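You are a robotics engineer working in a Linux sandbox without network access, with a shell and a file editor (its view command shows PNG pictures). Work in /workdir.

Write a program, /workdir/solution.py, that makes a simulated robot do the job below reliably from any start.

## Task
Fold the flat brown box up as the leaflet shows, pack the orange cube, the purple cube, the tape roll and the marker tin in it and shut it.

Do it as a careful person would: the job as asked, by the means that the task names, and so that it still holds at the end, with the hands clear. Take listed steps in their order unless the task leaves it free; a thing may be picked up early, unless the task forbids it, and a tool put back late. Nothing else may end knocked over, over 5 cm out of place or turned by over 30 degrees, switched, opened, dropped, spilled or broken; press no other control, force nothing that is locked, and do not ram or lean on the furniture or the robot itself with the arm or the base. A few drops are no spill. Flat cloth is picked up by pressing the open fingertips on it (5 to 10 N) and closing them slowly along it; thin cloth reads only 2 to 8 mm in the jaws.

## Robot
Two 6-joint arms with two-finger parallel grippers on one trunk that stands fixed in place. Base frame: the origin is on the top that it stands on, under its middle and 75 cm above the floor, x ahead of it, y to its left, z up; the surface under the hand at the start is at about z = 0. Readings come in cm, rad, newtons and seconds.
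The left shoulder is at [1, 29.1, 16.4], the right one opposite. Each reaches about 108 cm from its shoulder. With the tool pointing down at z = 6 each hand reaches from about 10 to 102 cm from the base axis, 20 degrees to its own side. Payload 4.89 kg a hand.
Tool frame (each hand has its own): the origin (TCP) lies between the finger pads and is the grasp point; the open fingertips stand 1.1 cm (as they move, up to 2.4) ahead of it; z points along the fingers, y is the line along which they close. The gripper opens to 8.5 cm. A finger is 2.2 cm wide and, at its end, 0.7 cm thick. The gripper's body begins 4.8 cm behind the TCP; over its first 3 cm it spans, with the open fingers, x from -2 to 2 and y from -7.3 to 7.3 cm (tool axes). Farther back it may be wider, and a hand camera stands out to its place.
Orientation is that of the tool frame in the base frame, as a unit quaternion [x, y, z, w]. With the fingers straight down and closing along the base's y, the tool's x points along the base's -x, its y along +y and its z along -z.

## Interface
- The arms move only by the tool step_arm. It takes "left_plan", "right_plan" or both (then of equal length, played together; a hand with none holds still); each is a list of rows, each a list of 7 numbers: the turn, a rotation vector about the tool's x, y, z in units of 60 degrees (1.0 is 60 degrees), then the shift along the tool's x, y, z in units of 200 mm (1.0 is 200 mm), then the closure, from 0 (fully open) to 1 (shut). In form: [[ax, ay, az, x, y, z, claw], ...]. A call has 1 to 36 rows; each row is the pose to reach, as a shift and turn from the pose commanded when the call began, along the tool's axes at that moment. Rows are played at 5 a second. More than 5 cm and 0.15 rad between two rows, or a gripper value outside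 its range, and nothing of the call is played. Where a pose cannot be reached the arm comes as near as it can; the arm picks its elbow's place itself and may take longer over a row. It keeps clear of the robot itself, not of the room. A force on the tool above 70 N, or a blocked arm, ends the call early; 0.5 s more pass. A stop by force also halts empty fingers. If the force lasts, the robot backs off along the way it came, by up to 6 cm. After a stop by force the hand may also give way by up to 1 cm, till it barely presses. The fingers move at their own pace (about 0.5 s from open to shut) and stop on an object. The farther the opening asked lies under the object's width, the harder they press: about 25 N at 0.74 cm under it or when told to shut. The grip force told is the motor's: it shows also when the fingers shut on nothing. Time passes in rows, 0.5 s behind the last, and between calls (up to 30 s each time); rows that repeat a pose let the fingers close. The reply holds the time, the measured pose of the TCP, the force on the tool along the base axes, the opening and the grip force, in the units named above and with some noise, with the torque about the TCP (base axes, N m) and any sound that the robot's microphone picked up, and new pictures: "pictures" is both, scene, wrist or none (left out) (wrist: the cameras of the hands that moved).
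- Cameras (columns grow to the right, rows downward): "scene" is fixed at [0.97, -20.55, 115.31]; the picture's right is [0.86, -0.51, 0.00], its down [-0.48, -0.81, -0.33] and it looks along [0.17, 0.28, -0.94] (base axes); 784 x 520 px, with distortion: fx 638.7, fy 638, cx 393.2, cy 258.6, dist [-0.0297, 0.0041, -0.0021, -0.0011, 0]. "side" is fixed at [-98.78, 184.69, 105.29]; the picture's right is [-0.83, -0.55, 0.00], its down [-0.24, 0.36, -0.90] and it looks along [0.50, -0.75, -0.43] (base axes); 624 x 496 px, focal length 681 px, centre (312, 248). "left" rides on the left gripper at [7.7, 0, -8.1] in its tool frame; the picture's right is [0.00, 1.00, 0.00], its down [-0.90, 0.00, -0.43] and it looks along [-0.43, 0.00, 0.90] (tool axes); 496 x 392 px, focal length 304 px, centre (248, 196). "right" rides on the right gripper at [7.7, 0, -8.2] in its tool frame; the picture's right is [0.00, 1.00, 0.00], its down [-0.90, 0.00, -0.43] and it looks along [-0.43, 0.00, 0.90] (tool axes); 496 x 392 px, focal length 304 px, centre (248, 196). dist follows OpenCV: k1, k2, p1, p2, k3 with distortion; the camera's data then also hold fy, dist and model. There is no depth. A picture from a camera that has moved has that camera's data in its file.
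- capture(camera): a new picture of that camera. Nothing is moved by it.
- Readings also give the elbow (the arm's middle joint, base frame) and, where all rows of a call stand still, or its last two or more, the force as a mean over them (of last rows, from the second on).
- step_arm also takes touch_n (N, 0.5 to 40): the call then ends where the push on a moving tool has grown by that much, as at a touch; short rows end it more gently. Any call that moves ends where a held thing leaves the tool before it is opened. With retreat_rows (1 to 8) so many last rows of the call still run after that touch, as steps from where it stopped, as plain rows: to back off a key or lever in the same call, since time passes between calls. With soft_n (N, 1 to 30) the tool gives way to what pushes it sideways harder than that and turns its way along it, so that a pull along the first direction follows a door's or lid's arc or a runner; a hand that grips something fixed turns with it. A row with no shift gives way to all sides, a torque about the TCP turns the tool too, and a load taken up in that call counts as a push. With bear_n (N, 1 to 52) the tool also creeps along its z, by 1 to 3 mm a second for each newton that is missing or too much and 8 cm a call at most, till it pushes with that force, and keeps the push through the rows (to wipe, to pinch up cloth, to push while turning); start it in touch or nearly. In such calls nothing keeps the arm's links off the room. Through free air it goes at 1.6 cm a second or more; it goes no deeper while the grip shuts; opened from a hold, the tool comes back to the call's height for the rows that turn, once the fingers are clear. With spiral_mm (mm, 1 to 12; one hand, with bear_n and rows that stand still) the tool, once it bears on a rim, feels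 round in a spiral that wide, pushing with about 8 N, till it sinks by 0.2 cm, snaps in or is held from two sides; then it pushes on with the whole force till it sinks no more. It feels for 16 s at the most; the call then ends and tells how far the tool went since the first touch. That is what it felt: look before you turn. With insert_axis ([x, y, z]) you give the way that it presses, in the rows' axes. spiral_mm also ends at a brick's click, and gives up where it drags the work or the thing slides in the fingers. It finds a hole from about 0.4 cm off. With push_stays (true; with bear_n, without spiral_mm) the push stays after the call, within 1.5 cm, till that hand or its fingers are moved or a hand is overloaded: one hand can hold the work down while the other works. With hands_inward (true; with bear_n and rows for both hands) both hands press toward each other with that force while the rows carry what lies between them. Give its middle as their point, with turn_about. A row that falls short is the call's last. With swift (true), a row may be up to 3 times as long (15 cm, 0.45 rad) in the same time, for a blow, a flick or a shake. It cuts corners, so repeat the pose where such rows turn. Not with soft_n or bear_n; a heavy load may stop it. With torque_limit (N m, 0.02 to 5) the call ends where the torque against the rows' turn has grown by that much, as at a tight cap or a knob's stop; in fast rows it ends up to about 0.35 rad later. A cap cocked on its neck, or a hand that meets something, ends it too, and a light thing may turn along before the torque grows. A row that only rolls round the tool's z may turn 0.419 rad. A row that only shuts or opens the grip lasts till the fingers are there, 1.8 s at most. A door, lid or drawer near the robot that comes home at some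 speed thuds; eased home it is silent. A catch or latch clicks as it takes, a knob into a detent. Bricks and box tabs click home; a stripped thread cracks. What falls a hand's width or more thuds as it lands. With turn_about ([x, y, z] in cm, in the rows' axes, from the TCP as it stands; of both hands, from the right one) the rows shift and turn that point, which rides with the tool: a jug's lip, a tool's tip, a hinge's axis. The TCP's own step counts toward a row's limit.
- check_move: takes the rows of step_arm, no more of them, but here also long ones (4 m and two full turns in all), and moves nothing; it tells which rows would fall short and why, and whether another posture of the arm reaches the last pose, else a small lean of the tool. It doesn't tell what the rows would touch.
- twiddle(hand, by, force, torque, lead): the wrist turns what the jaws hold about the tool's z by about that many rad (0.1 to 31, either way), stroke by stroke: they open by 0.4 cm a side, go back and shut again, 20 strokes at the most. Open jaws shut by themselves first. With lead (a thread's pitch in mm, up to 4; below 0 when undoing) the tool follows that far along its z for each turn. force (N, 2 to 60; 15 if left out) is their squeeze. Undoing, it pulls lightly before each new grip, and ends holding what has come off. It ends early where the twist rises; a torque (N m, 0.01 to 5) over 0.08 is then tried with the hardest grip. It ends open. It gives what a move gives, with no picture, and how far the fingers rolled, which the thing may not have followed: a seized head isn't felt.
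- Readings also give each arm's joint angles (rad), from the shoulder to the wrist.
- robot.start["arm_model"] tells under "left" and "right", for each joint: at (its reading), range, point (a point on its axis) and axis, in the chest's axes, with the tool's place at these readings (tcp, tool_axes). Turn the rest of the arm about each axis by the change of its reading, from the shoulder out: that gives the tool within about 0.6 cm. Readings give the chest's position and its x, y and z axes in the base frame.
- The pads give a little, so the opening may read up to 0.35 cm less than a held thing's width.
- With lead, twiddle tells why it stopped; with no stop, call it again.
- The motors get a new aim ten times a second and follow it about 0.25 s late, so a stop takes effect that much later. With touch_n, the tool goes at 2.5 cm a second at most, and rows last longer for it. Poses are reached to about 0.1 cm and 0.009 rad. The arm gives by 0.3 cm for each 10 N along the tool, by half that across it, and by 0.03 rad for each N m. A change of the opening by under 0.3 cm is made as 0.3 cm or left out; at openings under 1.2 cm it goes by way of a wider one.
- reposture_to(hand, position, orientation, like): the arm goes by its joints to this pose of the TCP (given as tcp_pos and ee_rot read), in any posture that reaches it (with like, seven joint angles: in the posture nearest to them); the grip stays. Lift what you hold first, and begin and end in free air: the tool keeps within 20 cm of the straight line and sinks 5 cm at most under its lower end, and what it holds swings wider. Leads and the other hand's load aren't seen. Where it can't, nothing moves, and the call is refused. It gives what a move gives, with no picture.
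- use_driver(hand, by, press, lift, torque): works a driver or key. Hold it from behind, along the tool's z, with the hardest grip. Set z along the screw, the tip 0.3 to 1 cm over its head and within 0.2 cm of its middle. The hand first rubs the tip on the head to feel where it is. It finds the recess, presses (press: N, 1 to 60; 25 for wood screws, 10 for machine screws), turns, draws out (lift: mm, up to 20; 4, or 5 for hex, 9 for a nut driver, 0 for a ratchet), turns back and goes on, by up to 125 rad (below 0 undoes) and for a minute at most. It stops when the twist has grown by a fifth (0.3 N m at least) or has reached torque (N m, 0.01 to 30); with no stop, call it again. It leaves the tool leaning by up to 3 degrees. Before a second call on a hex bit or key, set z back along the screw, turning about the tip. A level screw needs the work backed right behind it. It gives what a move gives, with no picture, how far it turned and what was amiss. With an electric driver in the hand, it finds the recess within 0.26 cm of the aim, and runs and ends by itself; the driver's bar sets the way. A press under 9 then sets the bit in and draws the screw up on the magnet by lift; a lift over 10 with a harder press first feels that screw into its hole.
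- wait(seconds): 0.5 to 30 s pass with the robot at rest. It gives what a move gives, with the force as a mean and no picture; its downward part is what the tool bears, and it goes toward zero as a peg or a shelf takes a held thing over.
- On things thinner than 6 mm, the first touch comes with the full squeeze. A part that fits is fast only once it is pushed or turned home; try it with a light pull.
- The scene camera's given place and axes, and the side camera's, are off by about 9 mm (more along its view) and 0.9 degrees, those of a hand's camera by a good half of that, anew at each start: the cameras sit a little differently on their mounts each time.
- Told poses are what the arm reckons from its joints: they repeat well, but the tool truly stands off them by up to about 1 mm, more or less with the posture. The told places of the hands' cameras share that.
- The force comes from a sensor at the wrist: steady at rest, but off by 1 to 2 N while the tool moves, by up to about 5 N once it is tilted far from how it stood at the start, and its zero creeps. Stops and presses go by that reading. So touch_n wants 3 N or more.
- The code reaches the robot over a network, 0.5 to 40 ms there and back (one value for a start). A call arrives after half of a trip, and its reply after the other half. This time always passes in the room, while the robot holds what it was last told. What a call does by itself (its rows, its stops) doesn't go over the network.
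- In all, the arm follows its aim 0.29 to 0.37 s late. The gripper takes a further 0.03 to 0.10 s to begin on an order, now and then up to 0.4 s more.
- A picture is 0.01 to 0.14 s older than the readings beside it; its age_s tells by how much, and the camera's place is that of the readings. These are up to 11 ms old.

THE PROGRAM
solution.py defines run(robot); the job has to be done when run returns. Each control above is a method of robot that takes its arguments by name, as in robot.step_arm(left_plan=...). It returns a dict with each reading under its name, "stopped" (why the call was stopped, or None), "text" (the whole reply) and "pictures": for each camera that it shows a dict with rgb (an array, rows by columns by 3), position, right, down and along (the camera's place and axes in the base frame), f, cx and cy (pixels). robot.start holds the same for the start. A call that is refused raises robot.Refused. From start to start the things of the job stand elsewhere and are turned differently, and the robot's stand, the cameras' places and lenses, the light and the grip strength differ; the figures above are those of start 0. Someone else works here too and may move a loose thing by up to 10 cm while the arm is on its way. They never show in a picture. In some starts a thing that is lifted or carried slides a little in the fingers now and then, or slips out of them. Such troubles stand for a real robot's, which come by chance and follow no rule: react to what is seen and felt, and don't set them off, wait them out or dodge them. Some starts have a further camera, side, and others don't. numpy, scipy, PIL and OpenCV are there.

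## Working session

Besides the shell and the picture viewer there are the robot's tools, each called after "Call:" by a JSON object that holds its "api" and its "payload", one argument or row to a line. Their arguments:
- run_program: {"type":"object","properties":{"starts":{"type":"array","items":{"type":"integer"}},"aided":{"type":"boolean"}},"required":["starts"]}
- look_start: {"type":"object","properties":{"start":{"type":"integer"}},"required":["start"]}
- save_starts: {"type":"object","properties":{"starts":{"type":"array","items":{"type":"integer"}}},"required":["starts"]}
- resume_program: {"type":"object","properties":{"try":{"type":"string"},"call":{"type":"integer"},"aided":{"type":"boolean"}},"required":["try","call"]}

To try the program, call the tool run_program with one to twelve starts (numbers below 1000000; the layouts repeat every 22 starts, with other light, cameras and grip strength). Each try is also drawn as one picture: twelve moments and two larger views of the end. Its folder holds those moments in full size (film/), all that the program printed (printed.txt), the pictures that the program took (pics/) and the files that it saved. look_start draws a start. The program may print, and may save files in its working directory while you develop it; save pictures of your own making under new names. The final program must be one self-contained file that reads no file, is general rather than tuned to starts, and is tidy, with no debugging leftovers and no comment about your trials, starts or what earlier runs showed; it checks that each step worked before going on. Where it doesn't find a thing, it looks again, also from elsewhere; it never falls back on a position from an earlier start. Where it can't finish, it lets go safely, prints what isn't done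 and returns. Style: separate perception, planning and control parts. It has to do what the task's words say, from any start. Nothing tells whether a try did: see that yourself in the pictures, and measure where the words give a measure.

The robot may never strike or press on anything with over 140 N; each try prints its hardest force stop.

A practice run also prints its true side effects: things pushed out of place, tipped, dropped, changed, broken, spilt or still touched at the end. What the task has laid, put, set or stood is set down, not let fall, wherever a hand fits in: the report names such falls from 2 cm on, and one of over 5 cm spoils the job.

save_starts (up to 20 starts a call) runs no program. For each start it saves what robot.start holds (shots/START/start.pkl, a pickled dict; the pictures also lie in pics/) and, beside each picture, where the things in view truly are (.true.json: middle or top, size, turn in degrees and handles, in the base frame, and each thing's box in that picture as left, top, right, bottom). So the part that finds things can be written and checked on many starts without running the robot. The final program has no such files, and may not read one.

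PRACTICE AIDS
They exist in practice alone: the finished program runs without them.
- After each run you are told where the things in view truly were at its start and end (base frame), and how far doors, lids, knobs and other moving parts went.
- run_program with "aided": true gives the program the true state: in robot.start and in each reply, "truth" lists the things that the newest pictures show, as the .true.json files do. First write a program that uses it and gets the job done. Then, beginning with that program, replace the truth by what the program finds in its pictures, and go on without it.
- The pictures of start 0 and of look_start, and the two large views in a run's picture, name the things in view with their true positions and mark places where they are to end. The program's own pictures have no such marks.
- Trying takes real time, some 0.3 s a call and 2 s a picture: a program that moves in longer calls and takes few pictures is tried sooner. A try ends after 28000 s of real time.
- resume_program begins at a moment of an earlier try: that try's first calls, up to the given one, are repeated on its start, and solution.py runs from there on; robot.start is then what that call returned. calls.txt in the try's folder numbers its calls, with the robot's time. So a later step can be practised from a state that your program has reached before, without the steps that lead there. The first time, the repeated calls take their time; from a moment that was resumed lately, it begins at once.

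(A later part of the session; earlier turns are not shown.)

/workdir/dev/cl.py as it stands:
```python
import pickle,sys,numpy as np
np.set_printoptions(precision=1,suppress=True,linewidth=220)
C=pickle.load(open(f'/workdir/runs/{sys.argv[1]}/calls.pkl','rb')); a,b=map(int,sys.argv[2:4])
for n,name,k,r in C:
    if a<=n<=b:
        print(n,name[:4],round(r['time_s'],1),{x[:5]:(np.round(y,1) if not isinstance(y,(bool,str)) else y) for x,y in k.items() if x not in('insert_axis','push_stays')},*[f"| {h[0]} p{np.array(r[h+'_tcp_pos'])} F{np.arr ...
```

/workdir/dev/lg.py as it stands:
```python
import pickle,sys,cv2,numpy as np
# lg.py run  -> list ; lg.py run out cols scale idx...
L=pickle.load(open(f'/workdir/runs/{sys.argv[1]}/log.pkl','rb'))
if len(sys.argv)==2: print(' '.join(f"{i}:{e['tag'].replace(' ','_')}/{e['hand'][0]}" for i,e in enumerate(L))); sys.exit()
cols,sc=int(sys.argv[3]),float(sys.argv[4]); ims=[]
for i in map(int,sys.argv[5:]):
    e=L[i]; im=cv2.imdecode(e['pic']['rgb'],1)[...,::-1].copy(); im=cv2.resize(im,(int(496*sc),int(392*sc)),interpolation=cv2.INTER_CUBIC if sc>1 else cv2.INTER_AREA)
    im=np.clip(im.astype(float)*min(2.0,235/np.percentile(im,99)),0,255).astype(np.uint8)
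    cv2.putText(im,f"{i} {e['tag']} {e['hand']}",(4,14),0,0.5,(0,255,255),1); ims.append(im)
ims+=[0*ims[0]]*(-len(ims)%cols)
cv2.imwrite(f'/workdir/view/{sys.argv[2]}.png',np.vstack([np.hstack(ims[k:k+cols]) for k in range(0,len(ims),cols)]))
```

```bash
cd /workdir && grep -n -A14 "pack marker" runs/110_start76/debug.txt | cut -c1-160 | head -5; tail -42 runs/110_start76/debug.txt | cut -c1-170 | head -28; python3 dev/cl.py 110_start76 426 437 | cut -c1-220; python3 dev/lg.py 110_start76 a 3 1 78 79 80 ; python3 dev/lg.py 110_start58 b 3 1 77 78 79; python3 -c "
import cv2,numpy as np
cv2.imwrite('view/a.png',np.vstack([cv2.imread('view/a.png'),cv2.imread('view/b.png')]))"
```

```text
227:pack marker tin left 2.2 1.3 t 975
228-   pattern marker tin 1.0
229-   took marker tin 4.85 26.5 [-0.1  0.3  0.3]
230-   confirm 0.93 0.89 20.5 0.06 0.2
231-      T confirm_box err=(0.1, -0.0, 0, 0)
      T confirm_box err=(0.1, -0.1, 0, 0) lid=20.3
   press [-9.3  2.1 33.4] [-4.2  0.4 35.1] [-0.01  0.01  0.  ]
   pin [-6.1 -9.6  5.4] [ 0.3  0.3 -0.9] [-4.2  0.4 35.1]
   push [-8.2 14.3  2.2] F [-1.5  0.1 -2.2] w 4.59 call 434
      T push LBE=87.0 back=55.0 err=(0.1, 0.0, 0, 1) lid=35.1
   push [-8.2 13.   2.9] F [-1.4  1.  -2. ] w 4.59 call 436
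      T push back=63.8 err=(0.1, 0.0, 0, 1) lid=30.0
   push [-8.2 11.7  3.3] F [ 0.   2.1 -1.4] w 4.59 call 438
      T push LBE=88.9 back=80.0 err=(0.1, 0.0, 0, 0) lid=18.5
   push [-8.2 11.   3.4] F [-0.8  2.2 -1.1] w 4.59 call 440
      T push back=90.0 err=(0.1, 0.0, 0, 0) lid=22.3
   push [-8.2 14.5  1.9] F [-1.6 -0.3 -0.7] w 4.59 call 443
      T push LBE=87.0 back=54.4 err=(0.1, 0.0, 0, 0) lid=34.1
   push [-8.2 14.4  4.4] F [-2.4 -0.2 -2.1] w 4.59 call 445
      T push back=56.5 err=(0.1, 0.0, 0, 1) lid=30.7
   push [-8.2 11.5  7.2] F [-0.6  0.4 -1.4] w 4.59 call 447
      T push back=73.9 err=(0.1, 0.0, 0, 0) lid=33.9
   push [-8.2 10.5  7.4] F [-0.9  0.9 -1.4] w 4.59 call 449
      T push LBE=88.7 back=77.4 err=(0.1, 0.0, 0, 0) lid=39.9
   push [-8.2  8.2  8.1] F [-4.3  1.3 -2.5] w 4.59 call 451
      T push Lwing=101.9 back=84.7 err=(0.1, 0.0, 1, 2) lid=33.4
   push [-8.1  5.5  8.4] F [-3.3  7.2 -1.3] w 4.77 call 453
      T push back=90.5 err=(-0.0, 0.1, 1, 3) lid=45.1
STOP stopped in row 5 (right hand): the held thing left the tool; the commanded pose is now the measured one [ 0.16 -0.09  2.39  2.    1.27 -1.62] [ 0.62  0.12  2.16  2.2
   push [-8.3  4.3  8.5] F [-5.3  3.  -2.1] w 4.59 call 456
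      T push Lwing=97.7 err=(-0.0, 0.1, 1, 2) lid=54.8
   push [-8.1  6.   7.6] F [-0.3 -0.2 -1.2] w 4.59 call 458
      T push Lwing=87.3 err=(-0.0, 0.1, 1, 0) lid=57.3
426 step 1044.4 {} | l p[13.9  2.5 34.4] F[ 0.8  0.5 -0.3] w6.1 g0.0 | r p[ 25.8 -20.2  12.7] F[ 0.6 -0.2 -1.1] w4.59 g0.1  
427 step 1048.9 {} | l p[30.3 16.9 14.6] F[-0.5 -0.4 -0.5] w0.0 g19.9 | r p[ 25.8 -20.2  12.7] F[ 0.5 -0.1 -0.9] w4.59 g0.0  
430 step 1050.8 {} | l p[30.2 17.1  8.2] F[-0.8  0.4 -0.2] w0.0 g19.5 | r p[ 25.8 -20.2  12.7] F[ 0.3 -0.1 -1.1] w4.59 g0.1  
431 step 1052.9 {'touch': np.float64(4.0)} | l p[30.2 17.1  7.7] F[-1.1  0.5  1.5] w0.0 g19.2 | r p[ 25.8 -20.2  12.7] F[ 0.4 -0.2 -0.9] w4.59 g0.1 stopped in row 8 (left hand): the force on the tool changed  
432 step 1055.6 {'bear_': np.float64(35.0)} | l p[30.3 17.   7.5] F[-9.3  2.1 33.4] w0.0 g16.8 | r p[ 25.8 -20.2  12.7] F[ 0.7  0.  -1. ] w4.59 g0.0  
433 step 1057.1 {'bear_': np.float64(35.0)} | l p[30.3 17.1  7.5] F[-4.2  0.4 35.1] w0.0 g16.7 | r p[ 25.8 -20.2  12.7] F[ 0.8 -0.2 -0.9] w4.59 g0.0  
434 step 1066.6 {'touch': np.float64(15.0)} | l p[30.3 17.1  7.5] F[-3.2  2.1 34.5] w0.0 g17.2 | r p[28.  -8.   4.1] F[ 1.5 -0.4 -2.2] w4.59 g0.1  
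436 step 1068.3 {'touch': np.float64(15.0)} | l p[30.3 17.1  7.5] F[-3.   2.2 34.6] w0.0 g17.0 | r p[28.2 -6.7  4.8] F[ 1.2 -1.2 -2. ] w4.59 g0.3  
```

View /workdir/view/a.png

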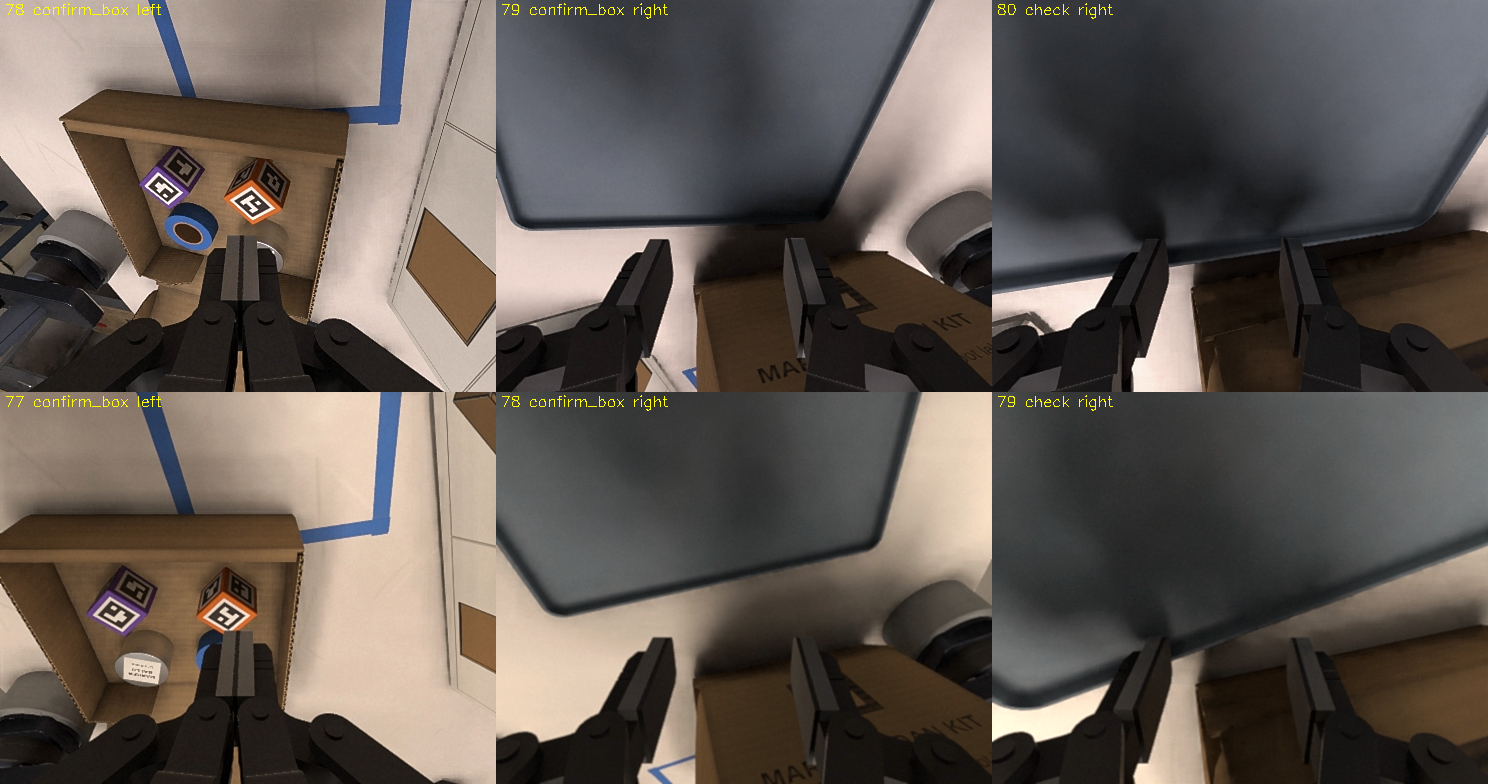

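```bash
cd /workdir && sed -n 1,330p src/40_strokes.py
```

```text
# ======================================================================================
# Planning: the strokes that fold the box, in the box's frame
# ======================================================================================
# A role is one hand's share in a stroke: alternative rows of key poses, each with its room toward
# the box and its cost. A helper's `beside` names the worker's key poses that it has to keep clear of.
# A role that `presses` needs the table under its last pose. The arm's links have to miss the stroke's `tall` blocks,
# or those that the role gives for each key pose. A variant's `errand` holds the balls of an arm that is busy
# elsewhere on the table, and that the box must leave room for.
Role = namedtuple("Role", "poses claw rooms costs beside presses tall", defaults=[False, None])
Variant = namedtuple("Variant", "offset work helps hands errand", defaults=[HANDS, None])
Stroke = namedtuple("Stroke", "name variants points tall")
Flap = namedtuple("Flap", "crease outward length offsets pins")  # pins: along the crease and behind it

SIGN = {"right": 1.0, "left": -1.0}
FLAPS = {"right side": Flap(9.4 * X, X, 5.0, (0, -5, 5), [(0, 16), (-5, 16), (5, 16)]),
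         "left side": Flap(-9.4 * X, -X, 5.0, (0, -5, 5), [(0, 16), (-5, 16), (5, 16)]),
         "inner": Flap(-15.2 * Y, -Y, 5.15, (0,), [(0, 18.5), (0, 22)]),
         "flap": Flap(33.7 * Y, Y, 4.0, (0, -5, 5), [(0, 15), (-6, 15), (6, 15), (-6, 11), (6, 11)])}
# Card springs back by about 0.4.
PEAKS = {"side": 152, "ear": 145, "inner": 115, "flap": 112, "wing": 155, "slack wing": 130}
HELD = {"back": 47, "lid": 28, "flap": 172}  # the creases while a hand holds the lid
LET_GO = {"back": 43, "lid": 23, "flap": 104}
SAGGED = {"back": 41, "lid": 18}  # some minutes later
LID_PANELS = ("lid", "flap", "right wing", "left wing")
WALL_CLAW = claw_for(3.4)
FINGER = 0.63  # from the tool's axis to the outer face of the shut fingers
RIM_Y, RIM_Z = -9.55, 5.3
FLOOR_PINS = [(0, -3, CARD), (0, -5.5, CARD), (-5, -4, CARD), (5, -4, CARD)]
SLOTS = np.array([(x, y, CARD) for y in (-3.6, 3.8) for x in (-3.8, 3.8)])
RIDING_WIDTH = 6.4
LID_GRIP = 14.8  # how far from its crease the fingertips hold the lid
# Taking the lid: its slope, the fingertip's depth under its edge, the wrist's lean, and the fingers' opening.
SQUEEZING = [(120, 0.8, 25, 3.0), (108, 0.8, 12, 3.0), (98, 1.0, 0, 3.0), (92, 1.5, 0, 2.8), (90, 2.1, 0, 2.4),
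             (90, 2.9, 0, 1.6), (90, 18.7 - LID_GRIP, 0, 1.1), (89.7, 18.7 - LID_GRIP, 0, 1.0)]


def orientations(facings, leans=(), towards=(), cost=1.0):
    """Orientations with their costs."""
    tilts = [(0, 0)] + list(product(leans, towards))
    return [(upright(facing, lean, toward), cost * lean / 20) for lean, toward in tilts for facing in facings]


PIN_TURNS = orientations(range(0, 360, 45), (12, 24), range(0, 360, 45), 0.5)


def make_role(rows, claw=1.0, beside=None, shapes=(), touching=()):
    """A role from pairs of key poses and cost. Those that would hit the box in one of `shapes` are left out."""
    poses, costs = np.array([poses for poses, _ in rows]), np.array([cost for _, cost in rows])
    blocks = [block for angles in shapes for name, block in raised_blocks(angles).items() if name not in touching]
    gaps = (blocks_distance(gripper_balls(poses, claw), blocks) - RADII[GRIPPER]).min(-1)
    rooms = gaps.min(-1) + 1.2
    free = (rooms > 0) & (gaps[:, 0] > 0.3)
    return Role(poses[free], claw, rooms[free], costs[free], beside)


def tips_at(points, R, claw=1.0):
    return [at_tip(point, R, claw) for point in points]


def pin_role(points, shapes, beside, touching=(), turns=PIN_TURNS):
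    """Pressing on the box with the shut fingers."""
    rows = [(tips_at([np.add(p, 7 * Z), p], R), cost) for p in points for R, cost in turns]
    return make_role(rows, 1.0, beside, shapes, touching)._replace(presses=True)


def tall_blocks(shapes):
    return [(T, half) for angles in shapes for T, half in raised_blocks(angles).values() if T[2, 3] > 7.0]


def make_stroke(name, variants, shapes, sway=(np.eye(4),)):
    """`shapes` are the crease angles that the box goes through, `sway` the ways it may shift meanwhile."""
    points = np.concatenate([apply(T, box_points(angles)) for angles in shapes for T in sway])
    return Stroke(name, variants, points, tall_blocks(shapes))


def flap_point(flap, offset, out, z):
    """The place `out` beyond a flap's crease and `offset` along it."""
    return flap.crease + np.cross(Z, flap.outward) * offset + flap.outward * out + Z * z


def pressing_point(flap, offset, deg):
    """Where the shut fingertips hold a flap folded by this angle."""
    reach, (cos, sin, _) = flap.length - 1.0, heading(deg)
    return flap_point(flap, offset, reach * cos + CARD / 2 * sin + FINGER, reach * sin + CARD / 2 * (1 - cos))


def flap_stroke(name, angles):
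    """Lifts a flat flap by its edge and folds it over. The inner wall then draws the front wall up."""
    flap, peak = FLAPS[name], PEAKS[name.split()[-1]]
    along = np.degrees(np.arctan2(*flap.outward[1::-1])) + np.array([90, -90])
    shapes = [{**angles, name: deg} for deg in (0, 15, 60, 100, peak)]
    shapes += [{**angles, "front": deg} for deg in (15, 45, 90) if name == "inner"]
    variants = []
    for offset in flap.offsets:
        tips = [flap_point(flap, offset, flap.length + 1.5, z) for z in (8, 0)] + [pressing_point(flap, offset, peak)]
        tips += [flap_point(flap, offset, 3.0, flap.length + 4.0)] + [(0, -11, 13), (0, -9.9, 8)] * (name == "inner")
        work = make_role([(tips_at(tips, R), cost + abs(offset) / 20) for R, cost in orientations(along, (10,), along, 2)])
        pins = [flap_point(flap, at, -back, CARD) for at, back in flap.pins if at == offset or name == "flap"]
        variants.append(Variant(offset, work, [pin_role(pins, shapes, range(len(tips)))]))
    return make_stroke(name, variants, shapes)


def ear_signs(name):
    return SIGN[name.split()[0]], 1.0 if "back" in name else -1.0


def ear_path(name, angles, R, count):
    """The fingertips' way round an ear's crease, from outside the side wall."""
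    (sx, sy), radius, peak = ear_signs(name), 4.6, PEAKS["ear"]
    crease_x = 9.4 + 3.0 * heading(angles[PANELS[name].parent])[0]
    normal = heading(peak) * [sx, sy, 0]
    half = 1.1 * abs(normal @ R[:, 0]) + FINGER * abs(normal @ R[:, 1]) + CARD / 2 + 2.2 * max(normal @ R[:, 2], 0)
    sweep = np.radians(np.linspace(-35, peak - np.degrees(np.arcsin(half / radius)), count))
    return np.column_stack([sx * (crease_x - radius * np.sin(sweep)), sy * (9.55 + radius * np.cos(sweep)),
                            np.full(count, 2.0)])


def ear_stroke(name, angles):
    """Sweeps an ear inward. The wrist may only lean outward: fingers that overhang the ear would jam it."""
    sx, sy = ear_signs(name)
    shapes = [{**angles, name: deg} for deg in (0, 45, 90)]
    rows, outward = [], np.degrees(np.arctan2(sy, sx))
    for R, cost in orientations(range(0, 360, 45), (9, 20), outward + np.array([-45, 0, 45]), 2):
        tips = ear_path(name, angles, R, 3)
        rows.append((tips_at([tips[0] + 7 * Z, *tips, tips[1] + 6 * Z], R), cost))
    pins = [(x * sx, y * sy, CARD) for x, y in [(-5, 0), (0, -5), (5, -5), (-5, -5)]]
    return make_stroke(name, [Variant(0, make_role(rows), [pin_role(pins, shapes, range(5))])], shapes)


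def roll_stroke(name, angles):
    """Rolls the inner wall over the ears and pinches it, while the other hand presses its tabs home."""
    shapes = [angles, {**angles, "front": 90, "inner": 30}]
    variants = []
    for x in (5, -5):
        tips = [(x, -19, 12), (x, -17, 7.5), (x, -6.8, 5.8), (x, RIM_Y, 2.0)]
        work = make_role([(tips_at(tips, R), cost) for R, cost in orientations((0, 180), (10,), (0, 180), 2)], 0.6)
        pin = pin_role([(-0.6 * x, 5, CARD), (-x, 3, CARD)], shapes, (0, 2, 3))
        press = pin_role([(-1.2 * x, RIM_Y, RIM_Z)], (), (3,), turns=orientations(range(0, 360, 45), (10,), (0, 180), 2))
        variants.append(Variant(x, work, [pin, press]))
    return make_stroke(name, variants, shapes)


def stands_up(angles):
    return angles["back"] > 10


def behind_lid(angles, deg, depth):
    """A point just behind the lid, `depth` under its far edge, with the lid pushed from rest to this slope.
    A back wall that has been raised before takes its share of the turn."""
    back = angles["back"] + 0.45 * (deg - slope(angles)) * stands_up(angles)
    below = np.interp(deg, [75, 90], [0, 1]) * (heading(deg)[0] * Y + (heading(deg)[1] - 1) * Z) + Z
    edge = apply(panel_frame("lid", {"back": back, "lid": deg - back}), [0, 33.7, CARD / 2])
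    return edge + 0.2 * Y - depth * below


def slope(angles):
    """The lid's angle against the table."""
    return angles["back"] + angles["lid"]


def riding_pose(R, point, lean, width=RIDING_WIDTH):
    """The pose with the inner edge of the rear fingertip at a point and the wrist leaning back."""
    R, rear = turn(-X, lean) @ R, np.sign(R[1, 1])
    return at_tip(point + 0.35 * rear * R[:, 1], R, claw_for(width), rear)


def swing(angles):
    """The slope that the lid needs before the fingers can close over its flap."""
    return 120 if angles["flap"] < 85 else 92


def riding_way(angles):
    """The rear fingertip's places, and the leans, that swing the lid up."""
    start, end = slope(angles), swing(angles)
    degs, lifted = np.linspace(start, end, int(abs(end - start)) // 4 + 2), max(start, 40)
    first = np.interp(start, [0, 8, 30], [0.1, 1.0, 1.8])
    depths = np.interp(degs, [lifted, (lifted + end) / 2, end], [first, 1.2, 0.8])
    return np.array([behind_lid(angles, *both) for both in zip(degs, depths)]), np.interp(degs, [end - 40, end], [10, 25])


def squeezing_poses(R, x, angles):
    """The poses in which the fingers close over the flap of the lid that they have swung up."""
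    return [riding_pose(R, behind_lid(angles, min(deg, swing(angles)), depth) + x * X, lean, width)
            for deg, depth, lean, width in SQUEEZING]


def holding_pose(R, x, angles, lean):
    """The pose of a hand that took the upright lid with orientation R, `x` from its middle."""
    return at_tip(apply(panel_frame("lid", angles), [x, 15 + LID_GRIP, CARD]), turn(-X, lean) @ R)


def raising_pose(R, x, back, squeeze=0.0):
    """The hand leans against the lid's crease, which would otherwise give in place of the back wall's.
    The weaker its grip, the more it has to."""
    angles = {"back": back, "lid": 90 - back + np.interp(back, [0, 50, 82], [0, 2, 4])}
    return holding_pose(R, x, angles, np.interp(back, [30, 82], [0, np.interp(squeeze, [13, 32], [20, 14])]))


LID_GRIPS = [(x, R, cost + abs(x) / 3) for x in (0, -2, 2) for R, cost in orientations((0, 180), (10, 20), (0, 180), 0.6)]


def lid_stroke(name, angles, hands=HANDS, grips=LID_GRIPS):
    """Swings the lid up, takes hold of it and stands the back wall up by it. A lid that has to be taken
    once more is taken in a way that lets the other hand fold the named wing on the spot."""
    slopes = [deg for deg in (10, 45, 105, 120) if slope(angles) < deg <= swing(angles)]
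    shapes = [angles, {**angles, **HELD}] + [{**angles, "back": back, "lid": 90 - back} for back in (0, 90)]
    shapes += [{**angles, "lid": deg - angles["back"]} for deg in slopes]
    (points, leans), variants = riding_way(angles), []
    keys = [(points[0] + [0, 3, 8], leans[0]), (points[0] + [0, 3, 0.5], leans[0])]
    keys += [(points[i], leans[i]) for i in (len(points) // 2, -1)]
    helps = [pin_role(FLOOR_PINS, shapes, (0, 3, 4, 5, 6, 7))]
    if stands_up(angles):
        helps.append(wing_role(name, {**angles, **HELD}))
    for x in dict.fromkeys(grip[0] for grip in grips):
        rows = [([riding_pose(R, point + x * X, lean) for point, lean in keys] + [squeezing_poses(R, x, angles)[2]]
                 + [raising_pose(R, x, 0), raising_pose(R, x, 82), holding_pose(R, x, HELD, 90 - slope(HELD))], cost)
                for at, R, cost in grips if at == x]
        variants.append(Variant(x, make_role(rows, 0.5), helps, hands))
    return make_stroke(name, variants, shapes)


FINGER_CORNERS = np.array([(x, side * y, z) for x in (-1.1, 1.1) for side in (-1, 1)
                           for y, z in ((FINGER, 0), (1.2, -0.7), (1.2, -1.6))])
HELD_AXES = turn(-X, 90 - slope(HELD))  # from the upright lid to the held one
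HELD_GRIP = apply(panel_frame("lid", HELD), [0, 15 + LID_GRIP, CARD])


def wing_point(sign, R, deg):
    """Where the shut fingertips hold a wing of the held lid at an angle.
    Their inner corner bears on it far from its crease, where the push twists the lid least."""
    along, normal = heading(-deg) * [sign, 1, 0], heading(90 - deg) * [sign, 1, 0]
    corners = FINGER_CORNERS @ R.T @ HELD_AXES
    bearing = np.exp(-corners @ (normal + np.interp(deg, [30, 90], [0.5, 0.25]) * along) / 0.2)
    reach = np.interp(deg, [45, 80, 115, 140], [3.3, 2.5, 2.5, 3.0]) - bearing @ (corners @ along) / bearing.sum()
    offset = [8.85 * sign, 0.15, -0.3] + reach * along + (CARD / 2 - (corners @ normal).min()) * normal
    return HELD_GRIP + HELD_AXES @ offset


def wing_role(name, angles):
    sign = SIGN[name.split()[0]]
    turns = orientations(range(0, 360, 45), (15, 30, 45), [270 + sign * deg for deg in (0, 40, 80, 110)], 0.4)
    turns = [(HELD_AXES @ R, cost) for R, cost in turns]
    paths = [([wing_point(sign, R, deg) for deg in (-25, 30, 90, PEAKS["wing"])], R, cost) for R, cost in turns]
    rows = [(tips_at([tips[0] + 6 * Z, *tips], R), cost) for tips, R, cost in paths]
    return make_role(rows, 1.0, (-1,), [angles], (name,))


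def wing_stroke(name, angles, holder, hold):
    """Folds a wing while the other hand holds the lid in the pose `hold`. The box sways meanwhile."""
    variant = Variant(0, make_role([([hold], 0.0)]), [wing_role(name, angles)], (holder,))
    return make_stroke(name, [variant], [angles, {**angles, **LET_GO}], [hinge(HELD_GRIP, Z, deg) for deg in (-4, 4)])


def grasp_poses(name, places, facings, lean):
    """Poses above a good in these places, at it, and halfway. The wrist leans about the line on which the fingers close."""
    good, (cos, sin, _) = GOODS[name], heading(abs(lean))
    depth = (good.height / 2 - 0.35 - 1.1 * sin) / cos
    turns = [upright(facing, lean, facing) for facing in facings]
    poses = np.array([at_tip(place + good.height / 2 * Z + depth * R[:, 2], R, claw_for(good.width))
                      for place in places for R in turns])
    return np.stack([shifted(poses, 9 * Z), poses, shifted(poses, 4.5 * Z)], 1)


def pack_stroke(scene, name):
    """Sets a good down in the box. A variant's offset is the pair of poses in which its hand takes the good up."""
    good, lying, variants = GOODS[name], scene.goods[name], []
    around = replace(scene, goods={key: T for key, T in scene.goods.items() if key != name})
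    slots = [slot for slot in SLOTS if goods_distance(slot, scene.packed) > good.radius + 0.5]
    for hand, lean in product(HANDS, (0, 12, -12, 22, -22)):
        picks = grasp_poses(name, [lying[:3, 3]], yaw_of(lying) + np.arange(0, 360, good.period), lean)
        rooms, balls = arm_room(around, hand, picks, claw_for(good.width + 2.5))
        rooms, beside_box = rooms.min(1), np.nan_to_num((scene.box_distance(balls) - BULK).min((1, 2)))
        best = np.argmax(np.minimum(rooms, AMPLE) + np.clip(beside_box, -1, 2) - 99 * (rooms <= 0))
        if rooms[best] > 0 and slots:
            rows = [(keys, abs(lean) / 5 / good.height) for keys in grasp_poses(name, slots, range(0, 360, 15), lean)]
            role = make_role(rows, claw_for(good.width + 1.2), None, [scene.angles])
            beside = (goods_distance(gripper_balls(role.poses, role.claw), scene.packed) - RADII[GRIPPER]).min((1, 2))
            role = role._replace(rooms=np.minimum(np.minimum(role.rooms, beside + 0.8), rooms[best] + 0.5))
            variants.append(Variant(picks[best], role, [], (hand,), balls[best]))
    return make_stroke(name, variants, [scene.angles])


# The lid stays shut only if a wing rubs on its side wall, but such a wing would land on that wall. So one wing is
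# left slack, and while one finger pushes the lid, the hand rolls until the other finger presses that wing in.
# Stages: the back wall's and the lid's angle, how far above the lid's crease the finger pushes, and the hand's roll.
# The back wall has to stand before the wings come over its ears, so it is first pushed upright by itself.
STANDING = [(60, 30, -1.0, 0), (75, 15, -1.0, 0), (90, 0, -1.0, 0)]
TUCKING = [(68, 22, -1.0, 0), (46, 40, -1.0, 0), (50, 35, 1.3, 0), (73, 36, 3.2, 0), (78, 38, 3.5, 0), (78, 38, 3.5, 58),
           (90, 44, 4.5, 58), (90, 52, 5.2, 55), (90, 58, 5.8, 0)]
SHUTTING = [TUCKING[-1], (90, 66, 6.5, 0), (90, 80, 13, 0), (90, 91, 14, 0)]
STRADDLING_CLAW = claw_for(4.6)
FIRM_WING, SLACK_WING = 88, 71  # the angles that they are left at


def shutting_pose(R, x, back, lid, reach, roll):
    """The pose with the inner fingertip on the lid's outside, `x` from its middle and `reach` from its crease."""
    frame, side = panel_frame("lid", {"back": back, "lid": lid}), np.sign(x)
    R = R @ turn(Z, side * roll)
    corner = R[:, :2] @ (np.tanh(8 * R[:, :2].T @ -frame[:3, 2]) * [1.1, 0.35])
    corner[0] = R[0, :2] @ [1.1, -0.35 * side]  # the corner that it rolls on must not drag the box sideways
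    T = at_tip(apply(frame, [x, 15.0 + reach, 0]) + corner, R, STRADDLING_CLAW, -side)
    return shifted(T, max(0.8 - apply(T, [0, side * 3.0, tip_ahead(STRADDLING_CLAW)])[2], 0) * Z)


def shutting_way(R, x, stages):
    return np.array([shutting_pose(R, x, *stage) for a, b in zip(stages, stages[1:]) for stage in np.linspace(a, b, 5)])


def standing_way(R, x, angles):
    """The hand's way down behind the lid, level from there to its crease, and on till the back wall stands."""
    back, edge = min(angles["back"], 60), apply(panel_frame("lid", angles), [0, 33.7, 0])
    pushed = shutting_way(R, x, [(back, 90 - back, -1.0, 0), *STANDING])
    behind = shifted(pushed[0], max(edge[1] + 4.5 - pushed[0, 1, 3], 4.0) * Y)
    return np.array([shifted(behind, 9 * Z), behind, *pushed])


def shut_stroke(name, angles):
    """Pushes the lid over from behind, on the side of its slack wing. The other hand presses on the front wall
    until that wing is in, and then stands before it as a fence."""
    passed = [(50, 31), (65, 20), (88, 23), *(stage[:2] for stage in TUCKING[-4:]), (90, 76), (90, 90)]
    shapes = [angles] + [{**angles, "back": back, "lid": lid} for back, lid in passed]
    side = SIGN[min(WINGS, key=angles.get).split()[0]]
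    x, rows = 6.0 * side, []
    for lean, outward in ((21, 45), (26, 35), (26, 55)):
        R = upright(90, lean, 90 - side * outward)
        poses = [*standing_way(R, x, angles)[[0, 1, 2, -1]], *(shutting_pose(R, x, *stage) for stage in [*TUCKING[-4:], SHUTTING[-1]])]
        rows.append((poses, (lean - 21) / 20))
    pin = pin_role([(share * x, RIM_Y, RIM_Z) for share in (1, 0.3, -0.5)], shapes[:8], range(8), ["front", "rim", "inner", *EARS])
    fence = [(tips_at([(x, -13.0, 9), (x, -9.95 - (FINGER_CORNERS @ R[1]).max(), 2.5)], R), cost)
             for R, cost in orientations(range(0, 360, 45), (15, 28), (225, 270, 315), 0.3)]
```

```bash
cd /workdir && sed -n 331,664p src/40_strokes.py
```

```text
    stages = [shapes[:1]] * 2 + [shapes[1:2], shapes[2:4]] + [[shape] for shape in shapes[4:8] + shapes[-1:]]
    work = make_role(rows, STRADDLING_CLAW)._replace(tall=[tall_blocks(each) for each in stages])
    fence = make_role(fence, 1.0, (7, 8), shapes[7:])._replace(tall=[tall_blocks(shapes[7:])] * 2)
    return make_stroke(name, [Variant(x, work, [pin, fence])], shapes)


# ======================================================================================
# Planning: which hand does what
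# ======================================================================================
Plan = namedtuple("Plan", "score room stroke hand offset work helps")
AMPLE = 3.0  # more room than this is no gain


def arm_room(scene, hand, poses, claw, tall=()):
    """The room around an arm in these poses, and its balls. `tall` are blocks that its links must miss."""
    q = joints_for(hand, poses)
    balls = balls_of(hand, q, claw)
    room = np.minimum.reduce([own_clearance(hand, q, balls),
                              (scene.furniture_distance(balls[..., 3:, :]) - GIRTH[3:]).min(-1),
                              (blocks_distance(balls[..., ~GRIPPER, :], tall) - BULK[~GRIPPER]).min(-1)])
    return np.nan_to_num(room, nan=-99.0), balls


def role_options(scene, role, hand, tall, bound):
    """The rows of a role that score over `bound` with the box where it lies: numbers, rooms, the arm's balls."""
    poses = scene.box @ role.poses
    q = joints_for(hand, poses)
    with np.errstate(invalid="ignore"):
        usable = np.abs(np.diff(q, axis=1)).max((1, 2), initial=0.0) < 2.5
    usable &= np.isfinite(q).all((1, 2)) & (np.minimum(role.rooms, AMPLE) - role.costs > bound)
    if role.presses:
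        usable &= poses[:, -1, 0, 3] > TABLE_REAR
    rows, rooms = np.flatnonzero(usable), np.minimum(role.rooms, AMPLE)[usable]
    for key in np.roll(range(poses.shape[1]), -1):
        if len(rows):
            blocks = [(scene.box @ T, half) for T, half in (role.tall[key] if role.tall else tall)]
            rooms = np.minimum(rooms, arm_room(scene, hand, poses[rows, key], role.claw, blocks)[0])
            good = rooms - role.costs[rows] > bound
            rows, rooms = rows[good], rooms[good]
    order = np.argsort(role.costs[rows] - rooms, kind="stable")
    return rows[order], rooms[order], balls_of(hand, q[rows[order]], role.claw)


def plan_variant(scene, stroke, variant, hand, bound):
    tall, work, best = stroke.tall, variant.work, None
    rows, rooms, balls = role_options(scene, work, hand, tall, bound)
    helpers = []
    for role in variant.helps if len(rows) else ():
        helpers.append((role, *role_options(scene, role, other(hand), tall, bound)))
        if not len(helpers[-1][1]):
            return None
    for row, room, keys in list(zip(rows, rooms, balls))[:6]:
        cost, helps, leeway = work.costs[row], [], 0.0
        for role, help_rows, help_rooms, help_balls in helpers:
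            if room - cost <= bound:
                break
            apart = np.min([ball_gaps(help_balls, GUARD, keys[key], GUARD).min(1) for key in role.beside], 0)
            both = np.minimum(apart, help_rooms)
            j = np.argmax(both - role.costs[help_rows] + 0.02 * np.minimum(apart, 8))
            room, leeway = min(room, both[j]), max(leeway, role.costs[help_rows[j]])
            helps.append(role.poses[help_rows[j]])
        if len(helps) == len(helpers) and room - cost - leeway > bound:
            best = Plan(room - cost - leeway, room, stroke, hand, variant.offset, work.poses[row], helps)
            bound = best.score
    return best


def plan_stroke(scene, stroke, bound=-3.0):
    """The best choice of hands and poses for a stroke with the box where it lies; None if none beats `bound`."""
    best = None
    for variant in stroke.variants:
        if variant.errand is not None and (scene.box_distance(variant.errand) - BULK).min() < 1.0:
            continue
        for hand in variant.hands:
            best = plan_variant(scene, stroke, variant, hand, best.score if best else bound) or best
    return best


# ======================================================================================
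# Planning: where the box has to lie, and how it gets there
# ======================================================================================
class Table:
    """The room around the box at every place of a lattice, and the cheapest ways there from where it lies.
    `holding` names a hand that has to come along, and its pose on the box."""
    XS, YS, YAWS = np.arange(6.0, 47), np.arange(-32.0, 35), np.arange(-180.0, 180, 5)
    CELL, RIM, LEVELS = 0.5, 45.0, (0.0, 2 * CARD, 6.0, 13.0)

    def __init__(self, scene, holding=None):
        xs, ys = (np.arange(a[0] - self.RIM, a[-1] + self.RIM, self.CELL) for a in (self.XS, self.YS))
        ground = np.stack([*np.meshgrid(xs, ys, indexing="ij"), np.full((len(xs), len(ys)), 0.5)], -1)
        self.scene, self.holding, self.corner, self.points = scene, holding, ground[0, 0, :2], box_points(scene.angles)
        tray = [] if scene.tray is None else [(scene.tray, np.array([*TRAY_SIZE / 2, 9]))]
        low = np.minimum(scene.furniture_distance(ground), blocks_distance(ground, tray)) - 0.5
        feet = rod_distance(ground, arm_feet(10.2 if self.points[:, 2].max() > 2 else 8.0))
        post = rod_distance(ground, POST_FOOTPRINT), rod_distance(ground + self.LEVELS[3] * Z, POST[2:]) - 0.5
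        high, top = (scene.furniture_distance(ground + level * Z) - 0.5 for level in self.LEVELS[2:])
        layers = [[low], [low, feet, post[0]], [high, feet, post[0]], [top, feet, post[1]]]
        self.maps = np.array([np.min(layer, 0) for layer in layers], np.float32)

    def maps_for(self, points):
        """Pairs of distance map and points. High card passes over the tray. Flat card may lie under the robot's
        feet, as it does at the start, but the middle of the floor has to stay clear of them."""
        points = np.concatenate([points, ring(4.0, 1.0, 12)])
        levels = np.digitize(points[:, 2], self.LEVELS[1:])
        return [(distances, np.unique((points[levels == k, :2] / self.CELL).round(), axis=0) * self.CELL)
                for k, distances in enumerate(self.maps)]

    def holder_room(self, places):
        if self.holding is None:
            return np.full(len(places), 99.0)
        (hand, hold), tall = self.holding, tall_blocks([self.scene.angles])
        return np.concatenate([arm_room(self.scene, hand, part @ hold, 1.0, [(part @ T, half) for T, half in tall])[0] - 0.7
                               for part in np.array_split(places, len(places) // 2000 + 1)])

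    def room_at(self, places, points):
        rooms = []
        for distances, part in self.maps_for(points):
            cells = (apply_all(places, np.column_stack([part, 0 * part[:, 0]]))[..., :2] - self.corner) / self.CELL
            rooms.append(ndimage.map_coordinates(distances, np.moveaxis(cells, -1, 0), order=1, mode="nearest")
                         .min(-1, initial=99.0))
        return np.minimum.reduce([*rooms, self.holder_room(places)])

    def room_all_over(self, points):
        """The room at every place. While its lid lies flat, the box is not turned right round."""
        allowed = stands_up(self.scene.angles) | (np.abs(self.YAWS) <= max(100, abs(yaw_of(self.scene.box)) + 5))
        rooms = np.tile(np.where(allowed, 99, -99).astype(np.float32), (len(self.XS), len(self.YS), 1))
        for (distances, part), k in product(self.maps_for(points), np.flatnonzero(allowed)):
            room = rooms[..., k].copy()
            for i, j in ((part @ turn(Z, self.YAWS[k])[:2, :2].T + self.RIM) / self.CELL).round().astype(int):
                np.minimum(room, distances[i::2, j::2][:len(self.XS), :len(self.YS)], out=room)
            rooms[..., k] = room
        return rooms

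    def place(self, node):
        return planar(self.XS[node[0]], self.YS[node[1]], self.YAWS[node[2]])

    def is_near(self, node):
        distance, angle = gap(self.scene.box, self.place(node))
        return distance + 15 * angle < 1.5

    def explore(self):
        """Finds the effort of sliding the box to each place. Narrow passages count many times over."""
        rooms, box = self.room_all_over(self.points), self.scene.box
        if self.holding is not None:
            rooms[rooms > -2] = np.minimum(rooms[rooms > -2], self.holder_room(np.array([*map(self.place, np.argwhere(rooms > -2))])))
        here = tuple(np.abs(wrap(axis - value)).argmin() for axis, value in
                     zip((self.XS, self.YS, self.YAWS), (*box[:2, 3], yaw_of(box))))
        toll = np.where(rooms >= min(-0.7, rooms[here] - 0.4), 1 + np.maximum(2 - rooms, 0) ** 4, np.inf)
        number, links = np.arange(rooms.size).reshape(rooms.shape), []
        for step in list(product((1, 0, -1), repeat=3))[:13]:
            a, b = (tuple(slice(max(-s, 0), n - max(s, 0)) for s, n in zip(way, rooms.shape[:2]))
                    for way in (step, np.negative(step)))
            start, end = number[a].ravel(), np.roll(number[b], -step[2], 2).ravel()
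            length = np.linalg.norm(np.multiply(step, (1, 1, 1.3))) * (toll.flat[start] + toll.flat[end]) / 2
            free = np.isfinite(length)
            links.append((length[free], start[free], end[free]))
        lengths, starts, ends = map(np.concatenate, zip(*links))
        graph = sparse.csr_matrix((lengths, (starts, ends)), (rooms.size,) * 2)
        effort, self.before = dijkstra(graph, False, number[here], return_predecessors=True)
        self.effort = effort.reshape(rooms.shape)

    def best_place(self, stroke, samples=150):
        """The reachable place where a stroke has most room for little effort: its node and the plan there."""
        rooms, rng = self.room_all_over(stroke.points), np.random.default_rng(0)
        penalty = 0.5 * np.maximum(2.0 - rooms, 0) + 0.01 * self.effort + 0.1 * np.maximum(12 - self.XS, 0)[:, None, None]
        penalty[rooms < 0.3] = np.inf
        nodes = np.argwhere(np.isfinite(penalty))
        nodes = nodes[rng.permutation(len(nodes))[:samples]]
        found, tried = [(-6.0, None, None)], set()

        def consider(node, bound):
            node = (*np.clip(node[:2], 0, np.array(rooms.shape[:2]) - 1), node[2] % len(self.YAWS))
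            if node not in tried and bound + penalty[node] < AMPLE:
                tried.add(node)
                plan = plan_stroke(replace(self.scene, box=self.place(node)), stroke, bound + penalty[node])
                if plan and plan.score - penalty[node] > found[-1][0]:
                    found.append((plan.score - penalty[node], node, plan))
                    found.sort(key=lambda entry: -entry[0])

        for node in sorted(map(tuple, nodes), key=lambda node: penalty[node]):
            consider(node, found[0][0] - 0.7 * (found[0][0] < 1.0))
        for spread in np.linspace(3.0, 0.7, samples if len(found) > 1 else 0):
            node = found[rng.integers(min(len(found) - 1, int(spread + 0.5)))][1]
            consider(node + rng.normal(0, spread, 3).round().astype(int), found[0][0] + 0.05)
        return found[0]

    def best_of(self, strokes):
        """The best place for the first of some strokes that has a good one, or else for any; None if none has room."""
        best = (-9.0, None, None)
        for stroke in strokes:
            best = max(best, self.best_place(stroke), key=lambda entry: entry[0])
            if best[0] > 1.0:
                break
        if best[2] is None or best[2].room < 1.0:
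            best = max([best, self.best_place(strokes[0], 700)], key=lambda entry: entry[0])
        return best if best[2] is not None and best[2].room >= 0 else None

    def way_to(self, node):
        """Places, about 1 cm apart, from where the box lies to a node, straight wherever that is no tighter."""
        numbers = [np.ravel_multi_index(node, self.effort.shape)]
        while self.before[numbers[-1]] >= 0:
            numbers.append(self.before[numbers[-1]])
        stops = [self.scene.box] + [self.place(np.unravel_index(n, self.effort.shape)) for n in numbers[-2::-1] or numbers]
        rooms, way, i = np.minimum(self.room_at(np.array(stops), self.points), 2.0), [stops[0]], 0
        while i < len(stops) - 1:
            for j in range(len(stops) - 1, i, -1):
                distance, angle = gap(stops[i], stops[j])
                line = np.array([blend(stops[i], stops[j], s) for s in np.linspace(0, 1, int(distance + 15 * angle) + 2)])
                needed = np.interp(np.linspace(i, j, len(line)), range(len(rooms)), rooms) - 0.4
                if j == i + 1 or (self.room_at(line, self.points) >= needed).all():
                    way, i = way + list(line[1:]), j
                    break
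        return np.array(way)


def choose_slack_wing(scene):
    """The wing on whose side the hands will have most room to shut the box."""
    def merit(name):
        angles = {**scene.angles, **LET_GO, **SAGGED, **dict.fromkeys(WINGS, FIRM_WING), name: SLACK_WING}
        table = Table(replace(scene, angles=angles, goods={}))
        table.explore()
        return table.best_place(shut_stroke("shut", angles), 700)[0]

    return max(WINGS, key=merit)


def choose_lid_grip(scene):
    """The hand and grip with which the lid can be taken and then kept in hand while both its wings are folded."""
    table, angles, best = Table(scene), {**scene.angles, **HELD}, (-99.0, HANDS, LID_GRIPS)
    table.explore()
    for hand, facing in product(HANDS, (1, -1)):
        grips = [(x, R, cost) for x, R, cost in LID_GRIPS if facing * R[0, 0] > 0]
        score, node, plan = table.best_place(lid_stroke("lid", scene.angles, [hand], grips), 100)
        if plan is None or plan.room < 0 or score + 0.5 < best[0]:
            continue
        hold = plan.work[-1]
        towing = Table(replace(scene, box=table.place(node), angles=angles), (hand, hold))
        towing.explore()
        merit = min(score + 0.5, *(towing.best_place(wing_stroke(name, angles, hand, hold))[0] for name in WINGS))
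        grips = [(x, R, cost) for x, R, cost in grips if np.allclose(holding_pose(R, x, HELD, 90 - slope(HELD)), hold)]
        print('   grip?', plan.hand, plan.offset, plan.work[-1][:3, 0].round(1), round(score, 1), round(merit, 1))
        best = max(best, (merit, [hand], grips), key=lambda entry: entry[0])
        if merit > 0.4:
            break
    return best[1:]


def sliding_role(angles):
    """The grips by which the box can be slid: a pinch on a standing wall, or open fingers on the flat blank."""
    walls = [((9.4 * s, y), 90) for side, s in SIGN.items() if angles[side + " side"] > 55 for y in (-4, 0, 4)]
    walls += [((x, RIM_Y), 0) for x in (-4, 0, 4) if angles["rim"] > 70]
    rows = [(tips_at([(*spot, 10), (*spot, 2.8)], R), cost + 0.8 * (along == 0)) for spot, along in walls
            for R, cost in orientations((along, along + 180), (12, 24), (along, along + 180))]
    if rows:
        return make_role(rows, WALL_CLAW, None, [angles], [name for name in PANELS if name not in LID_PANELS])
    return make_role([(tips_at([(x, y, 7), (x, y, CARD)], R, 0.0), np.hypot(x, y - 7) / 8) for x in (-4, 0, 4)
                      for y in (-3, 2, 7, 12, 17) for R, _ in orientations(range(0, 360, 45))], 0.0)


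def plan_slides(scene, way):
    """The grips that take the box farthest along a way, best first, and the same for half as far.
    Each is a hand, its key poses, its claw, and the number of places."""
    role, tall, best = sliding_role(scene.angles), tall_blocks([scene.angles]), {}
    for hand in HANDS:
        alive, rooms, last = np.arange(len(role.poses)), np.minimum(role.rooms, AMPLE), None
        for count, place in enumerate(way, 1):
            poses = place @ role.poses[alive]
            room = arm_room(scene, hand, poses, role.claw, [(place @ T, half) for T, half in tall])[0].min(1)
            roll = joints_for(hand, poses[:, 1])[:, 5]
            good = (room > 0.5) & (np.abs(roll - (roll if last is None else last)) < 1)
            alive, rooms, last = alive[good], np.minimum(rooms, room)[good], roll[good]
            if not len(alive):
                break
            scores = 0.25 * count + 2.0 * (count == len(way)) + rooms - role.costs[alive]
            if count > 1 and scores.max() > best.get(hand, [-99.0])[0]:
                best[hand] = scores.max(), hand, role.poses[alive[scores.argmax()]], count
    ranked = sorted(best.values(), key=lambda entry: -entry[0])
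    return [(hand, keys, role.claw, max(count // parts, 2)) for parts in (1, 2) for _, hand, keys, count in ranked]


# ======================================================================================
# Planning: where to look from
# ======================================================================================
CAMERA = np.array([7.7, 0, -8.1])
SIGHT = unit([-0.26, 0, 0.97])  # the middle of what the fingers leave free of the picture


def stands_out(eyes, points, angles):
    """Which points have no part of the box, in this shape, before or behind them as seen from each eye."""
    covered = False
    for name, panel in PANELS.items():
        T = np.linalg.inv(panel_frame(name, angles) @ pose(CARD / 2 * Z))
        start, end = apply(T, eyes)[:, None], apply(T, points)
        hit = (start + (end - start) * start[..., 2:] / (start - end)[..., 2:])[..., :2]
        covered |= ((hit > panel.outline.min(0) - 0.3) & (hit < panel.outline.max(0) + 0.3)).all(-1)
    return ~covered


def telltale_area(box, eyes, shows, shapes):
    """The area by which the outlines of two shapes of the box differ as seen from each eye."""
    eyes, area = apply(np.linalg.inv(box), eyes), 0.0
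    for (angles, others), (name, panel) in product((shapes, shapes[::-1]), PANELS.items()):
        frame, middle = panel_frame(name, angles), panel.outline.mean(0)
        if not np.allclose(frame, panel_frame(name, others), atol=0.1):
            points = apply(frame, edge_points(middle + 0.7 * (panel.outline - middle), 2.5, CARD / 2))
            facing = np.abs(unit(points - eyes[:, None]) @ frame[:3, 2])
            telling = stands_out(eyes, points, others) & shows(apply(box, points))
            area += np.ptp(panel.outline, axis=0).prod() * (facing * telling).mean(1)
    return area


def plan_views(scene, hand, q, claw, neighbour, points, distances, shapes):
    """Poses from which a hand's camera sees the points and can tell the first of some shapes of the box
    from the others. They come best first, each with its merit."""
    turns = np.array([upright(facing, lean, facing + toward) for facing in range(0, 360, 30)
                      for lean, toward in ((0, 0), (15, 0), (18, 90), (18, 180), (18, 270))])
    middle = (points.min(0) + points.max(0)) / 2
    poses = np.array([pose(middle - R @ (CAMERA + distance * SIGHT), R) for R in turns for distance in distances])
    goals = joints_for(hand, poses)
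    free = clearance(scene, hand, goals, claw, neighbour) > 2.0
    poses, goals = poses[free], goals[free]
    eyes, own = poses[:, :3, 3] + poses[:, :3, :3] @ CAMERA, balls_of(hand, goals, claw)

    def shows(points):
        rays = (points - eyes[:, None]) @ poses[:, :3, :3] @ turn(Y, -25.5)
        framed = (np.abs(rays[..., 0]) < 0.6 * rays[..., 2]) & (np.abs(rays[..., 1]) < 0.77 * rays[..., 2])
        return framed & ~hidden_by(eyes, points, own, RADII + 0.3) & ~hidden_by(eyes, points, neighbour, RADII + 0.8)

    telling = 1.0
    for shape in shapes[1:]:
        telling = np.minimum(telling, 0.4 + telltale_area(scene.box, eyes, shows, (shapes[0], shape)) / 12)
    merit = telling * shows(points).mean(1) - 0.05 * np.linalg.norm(goals - q, axis=1)
    merit -= 0.004 * np.linalg.norm(eyes - middle, axis=1)
    return [(merit[i], hand, poses[i]) for i in np.argsort(-merit)]
```

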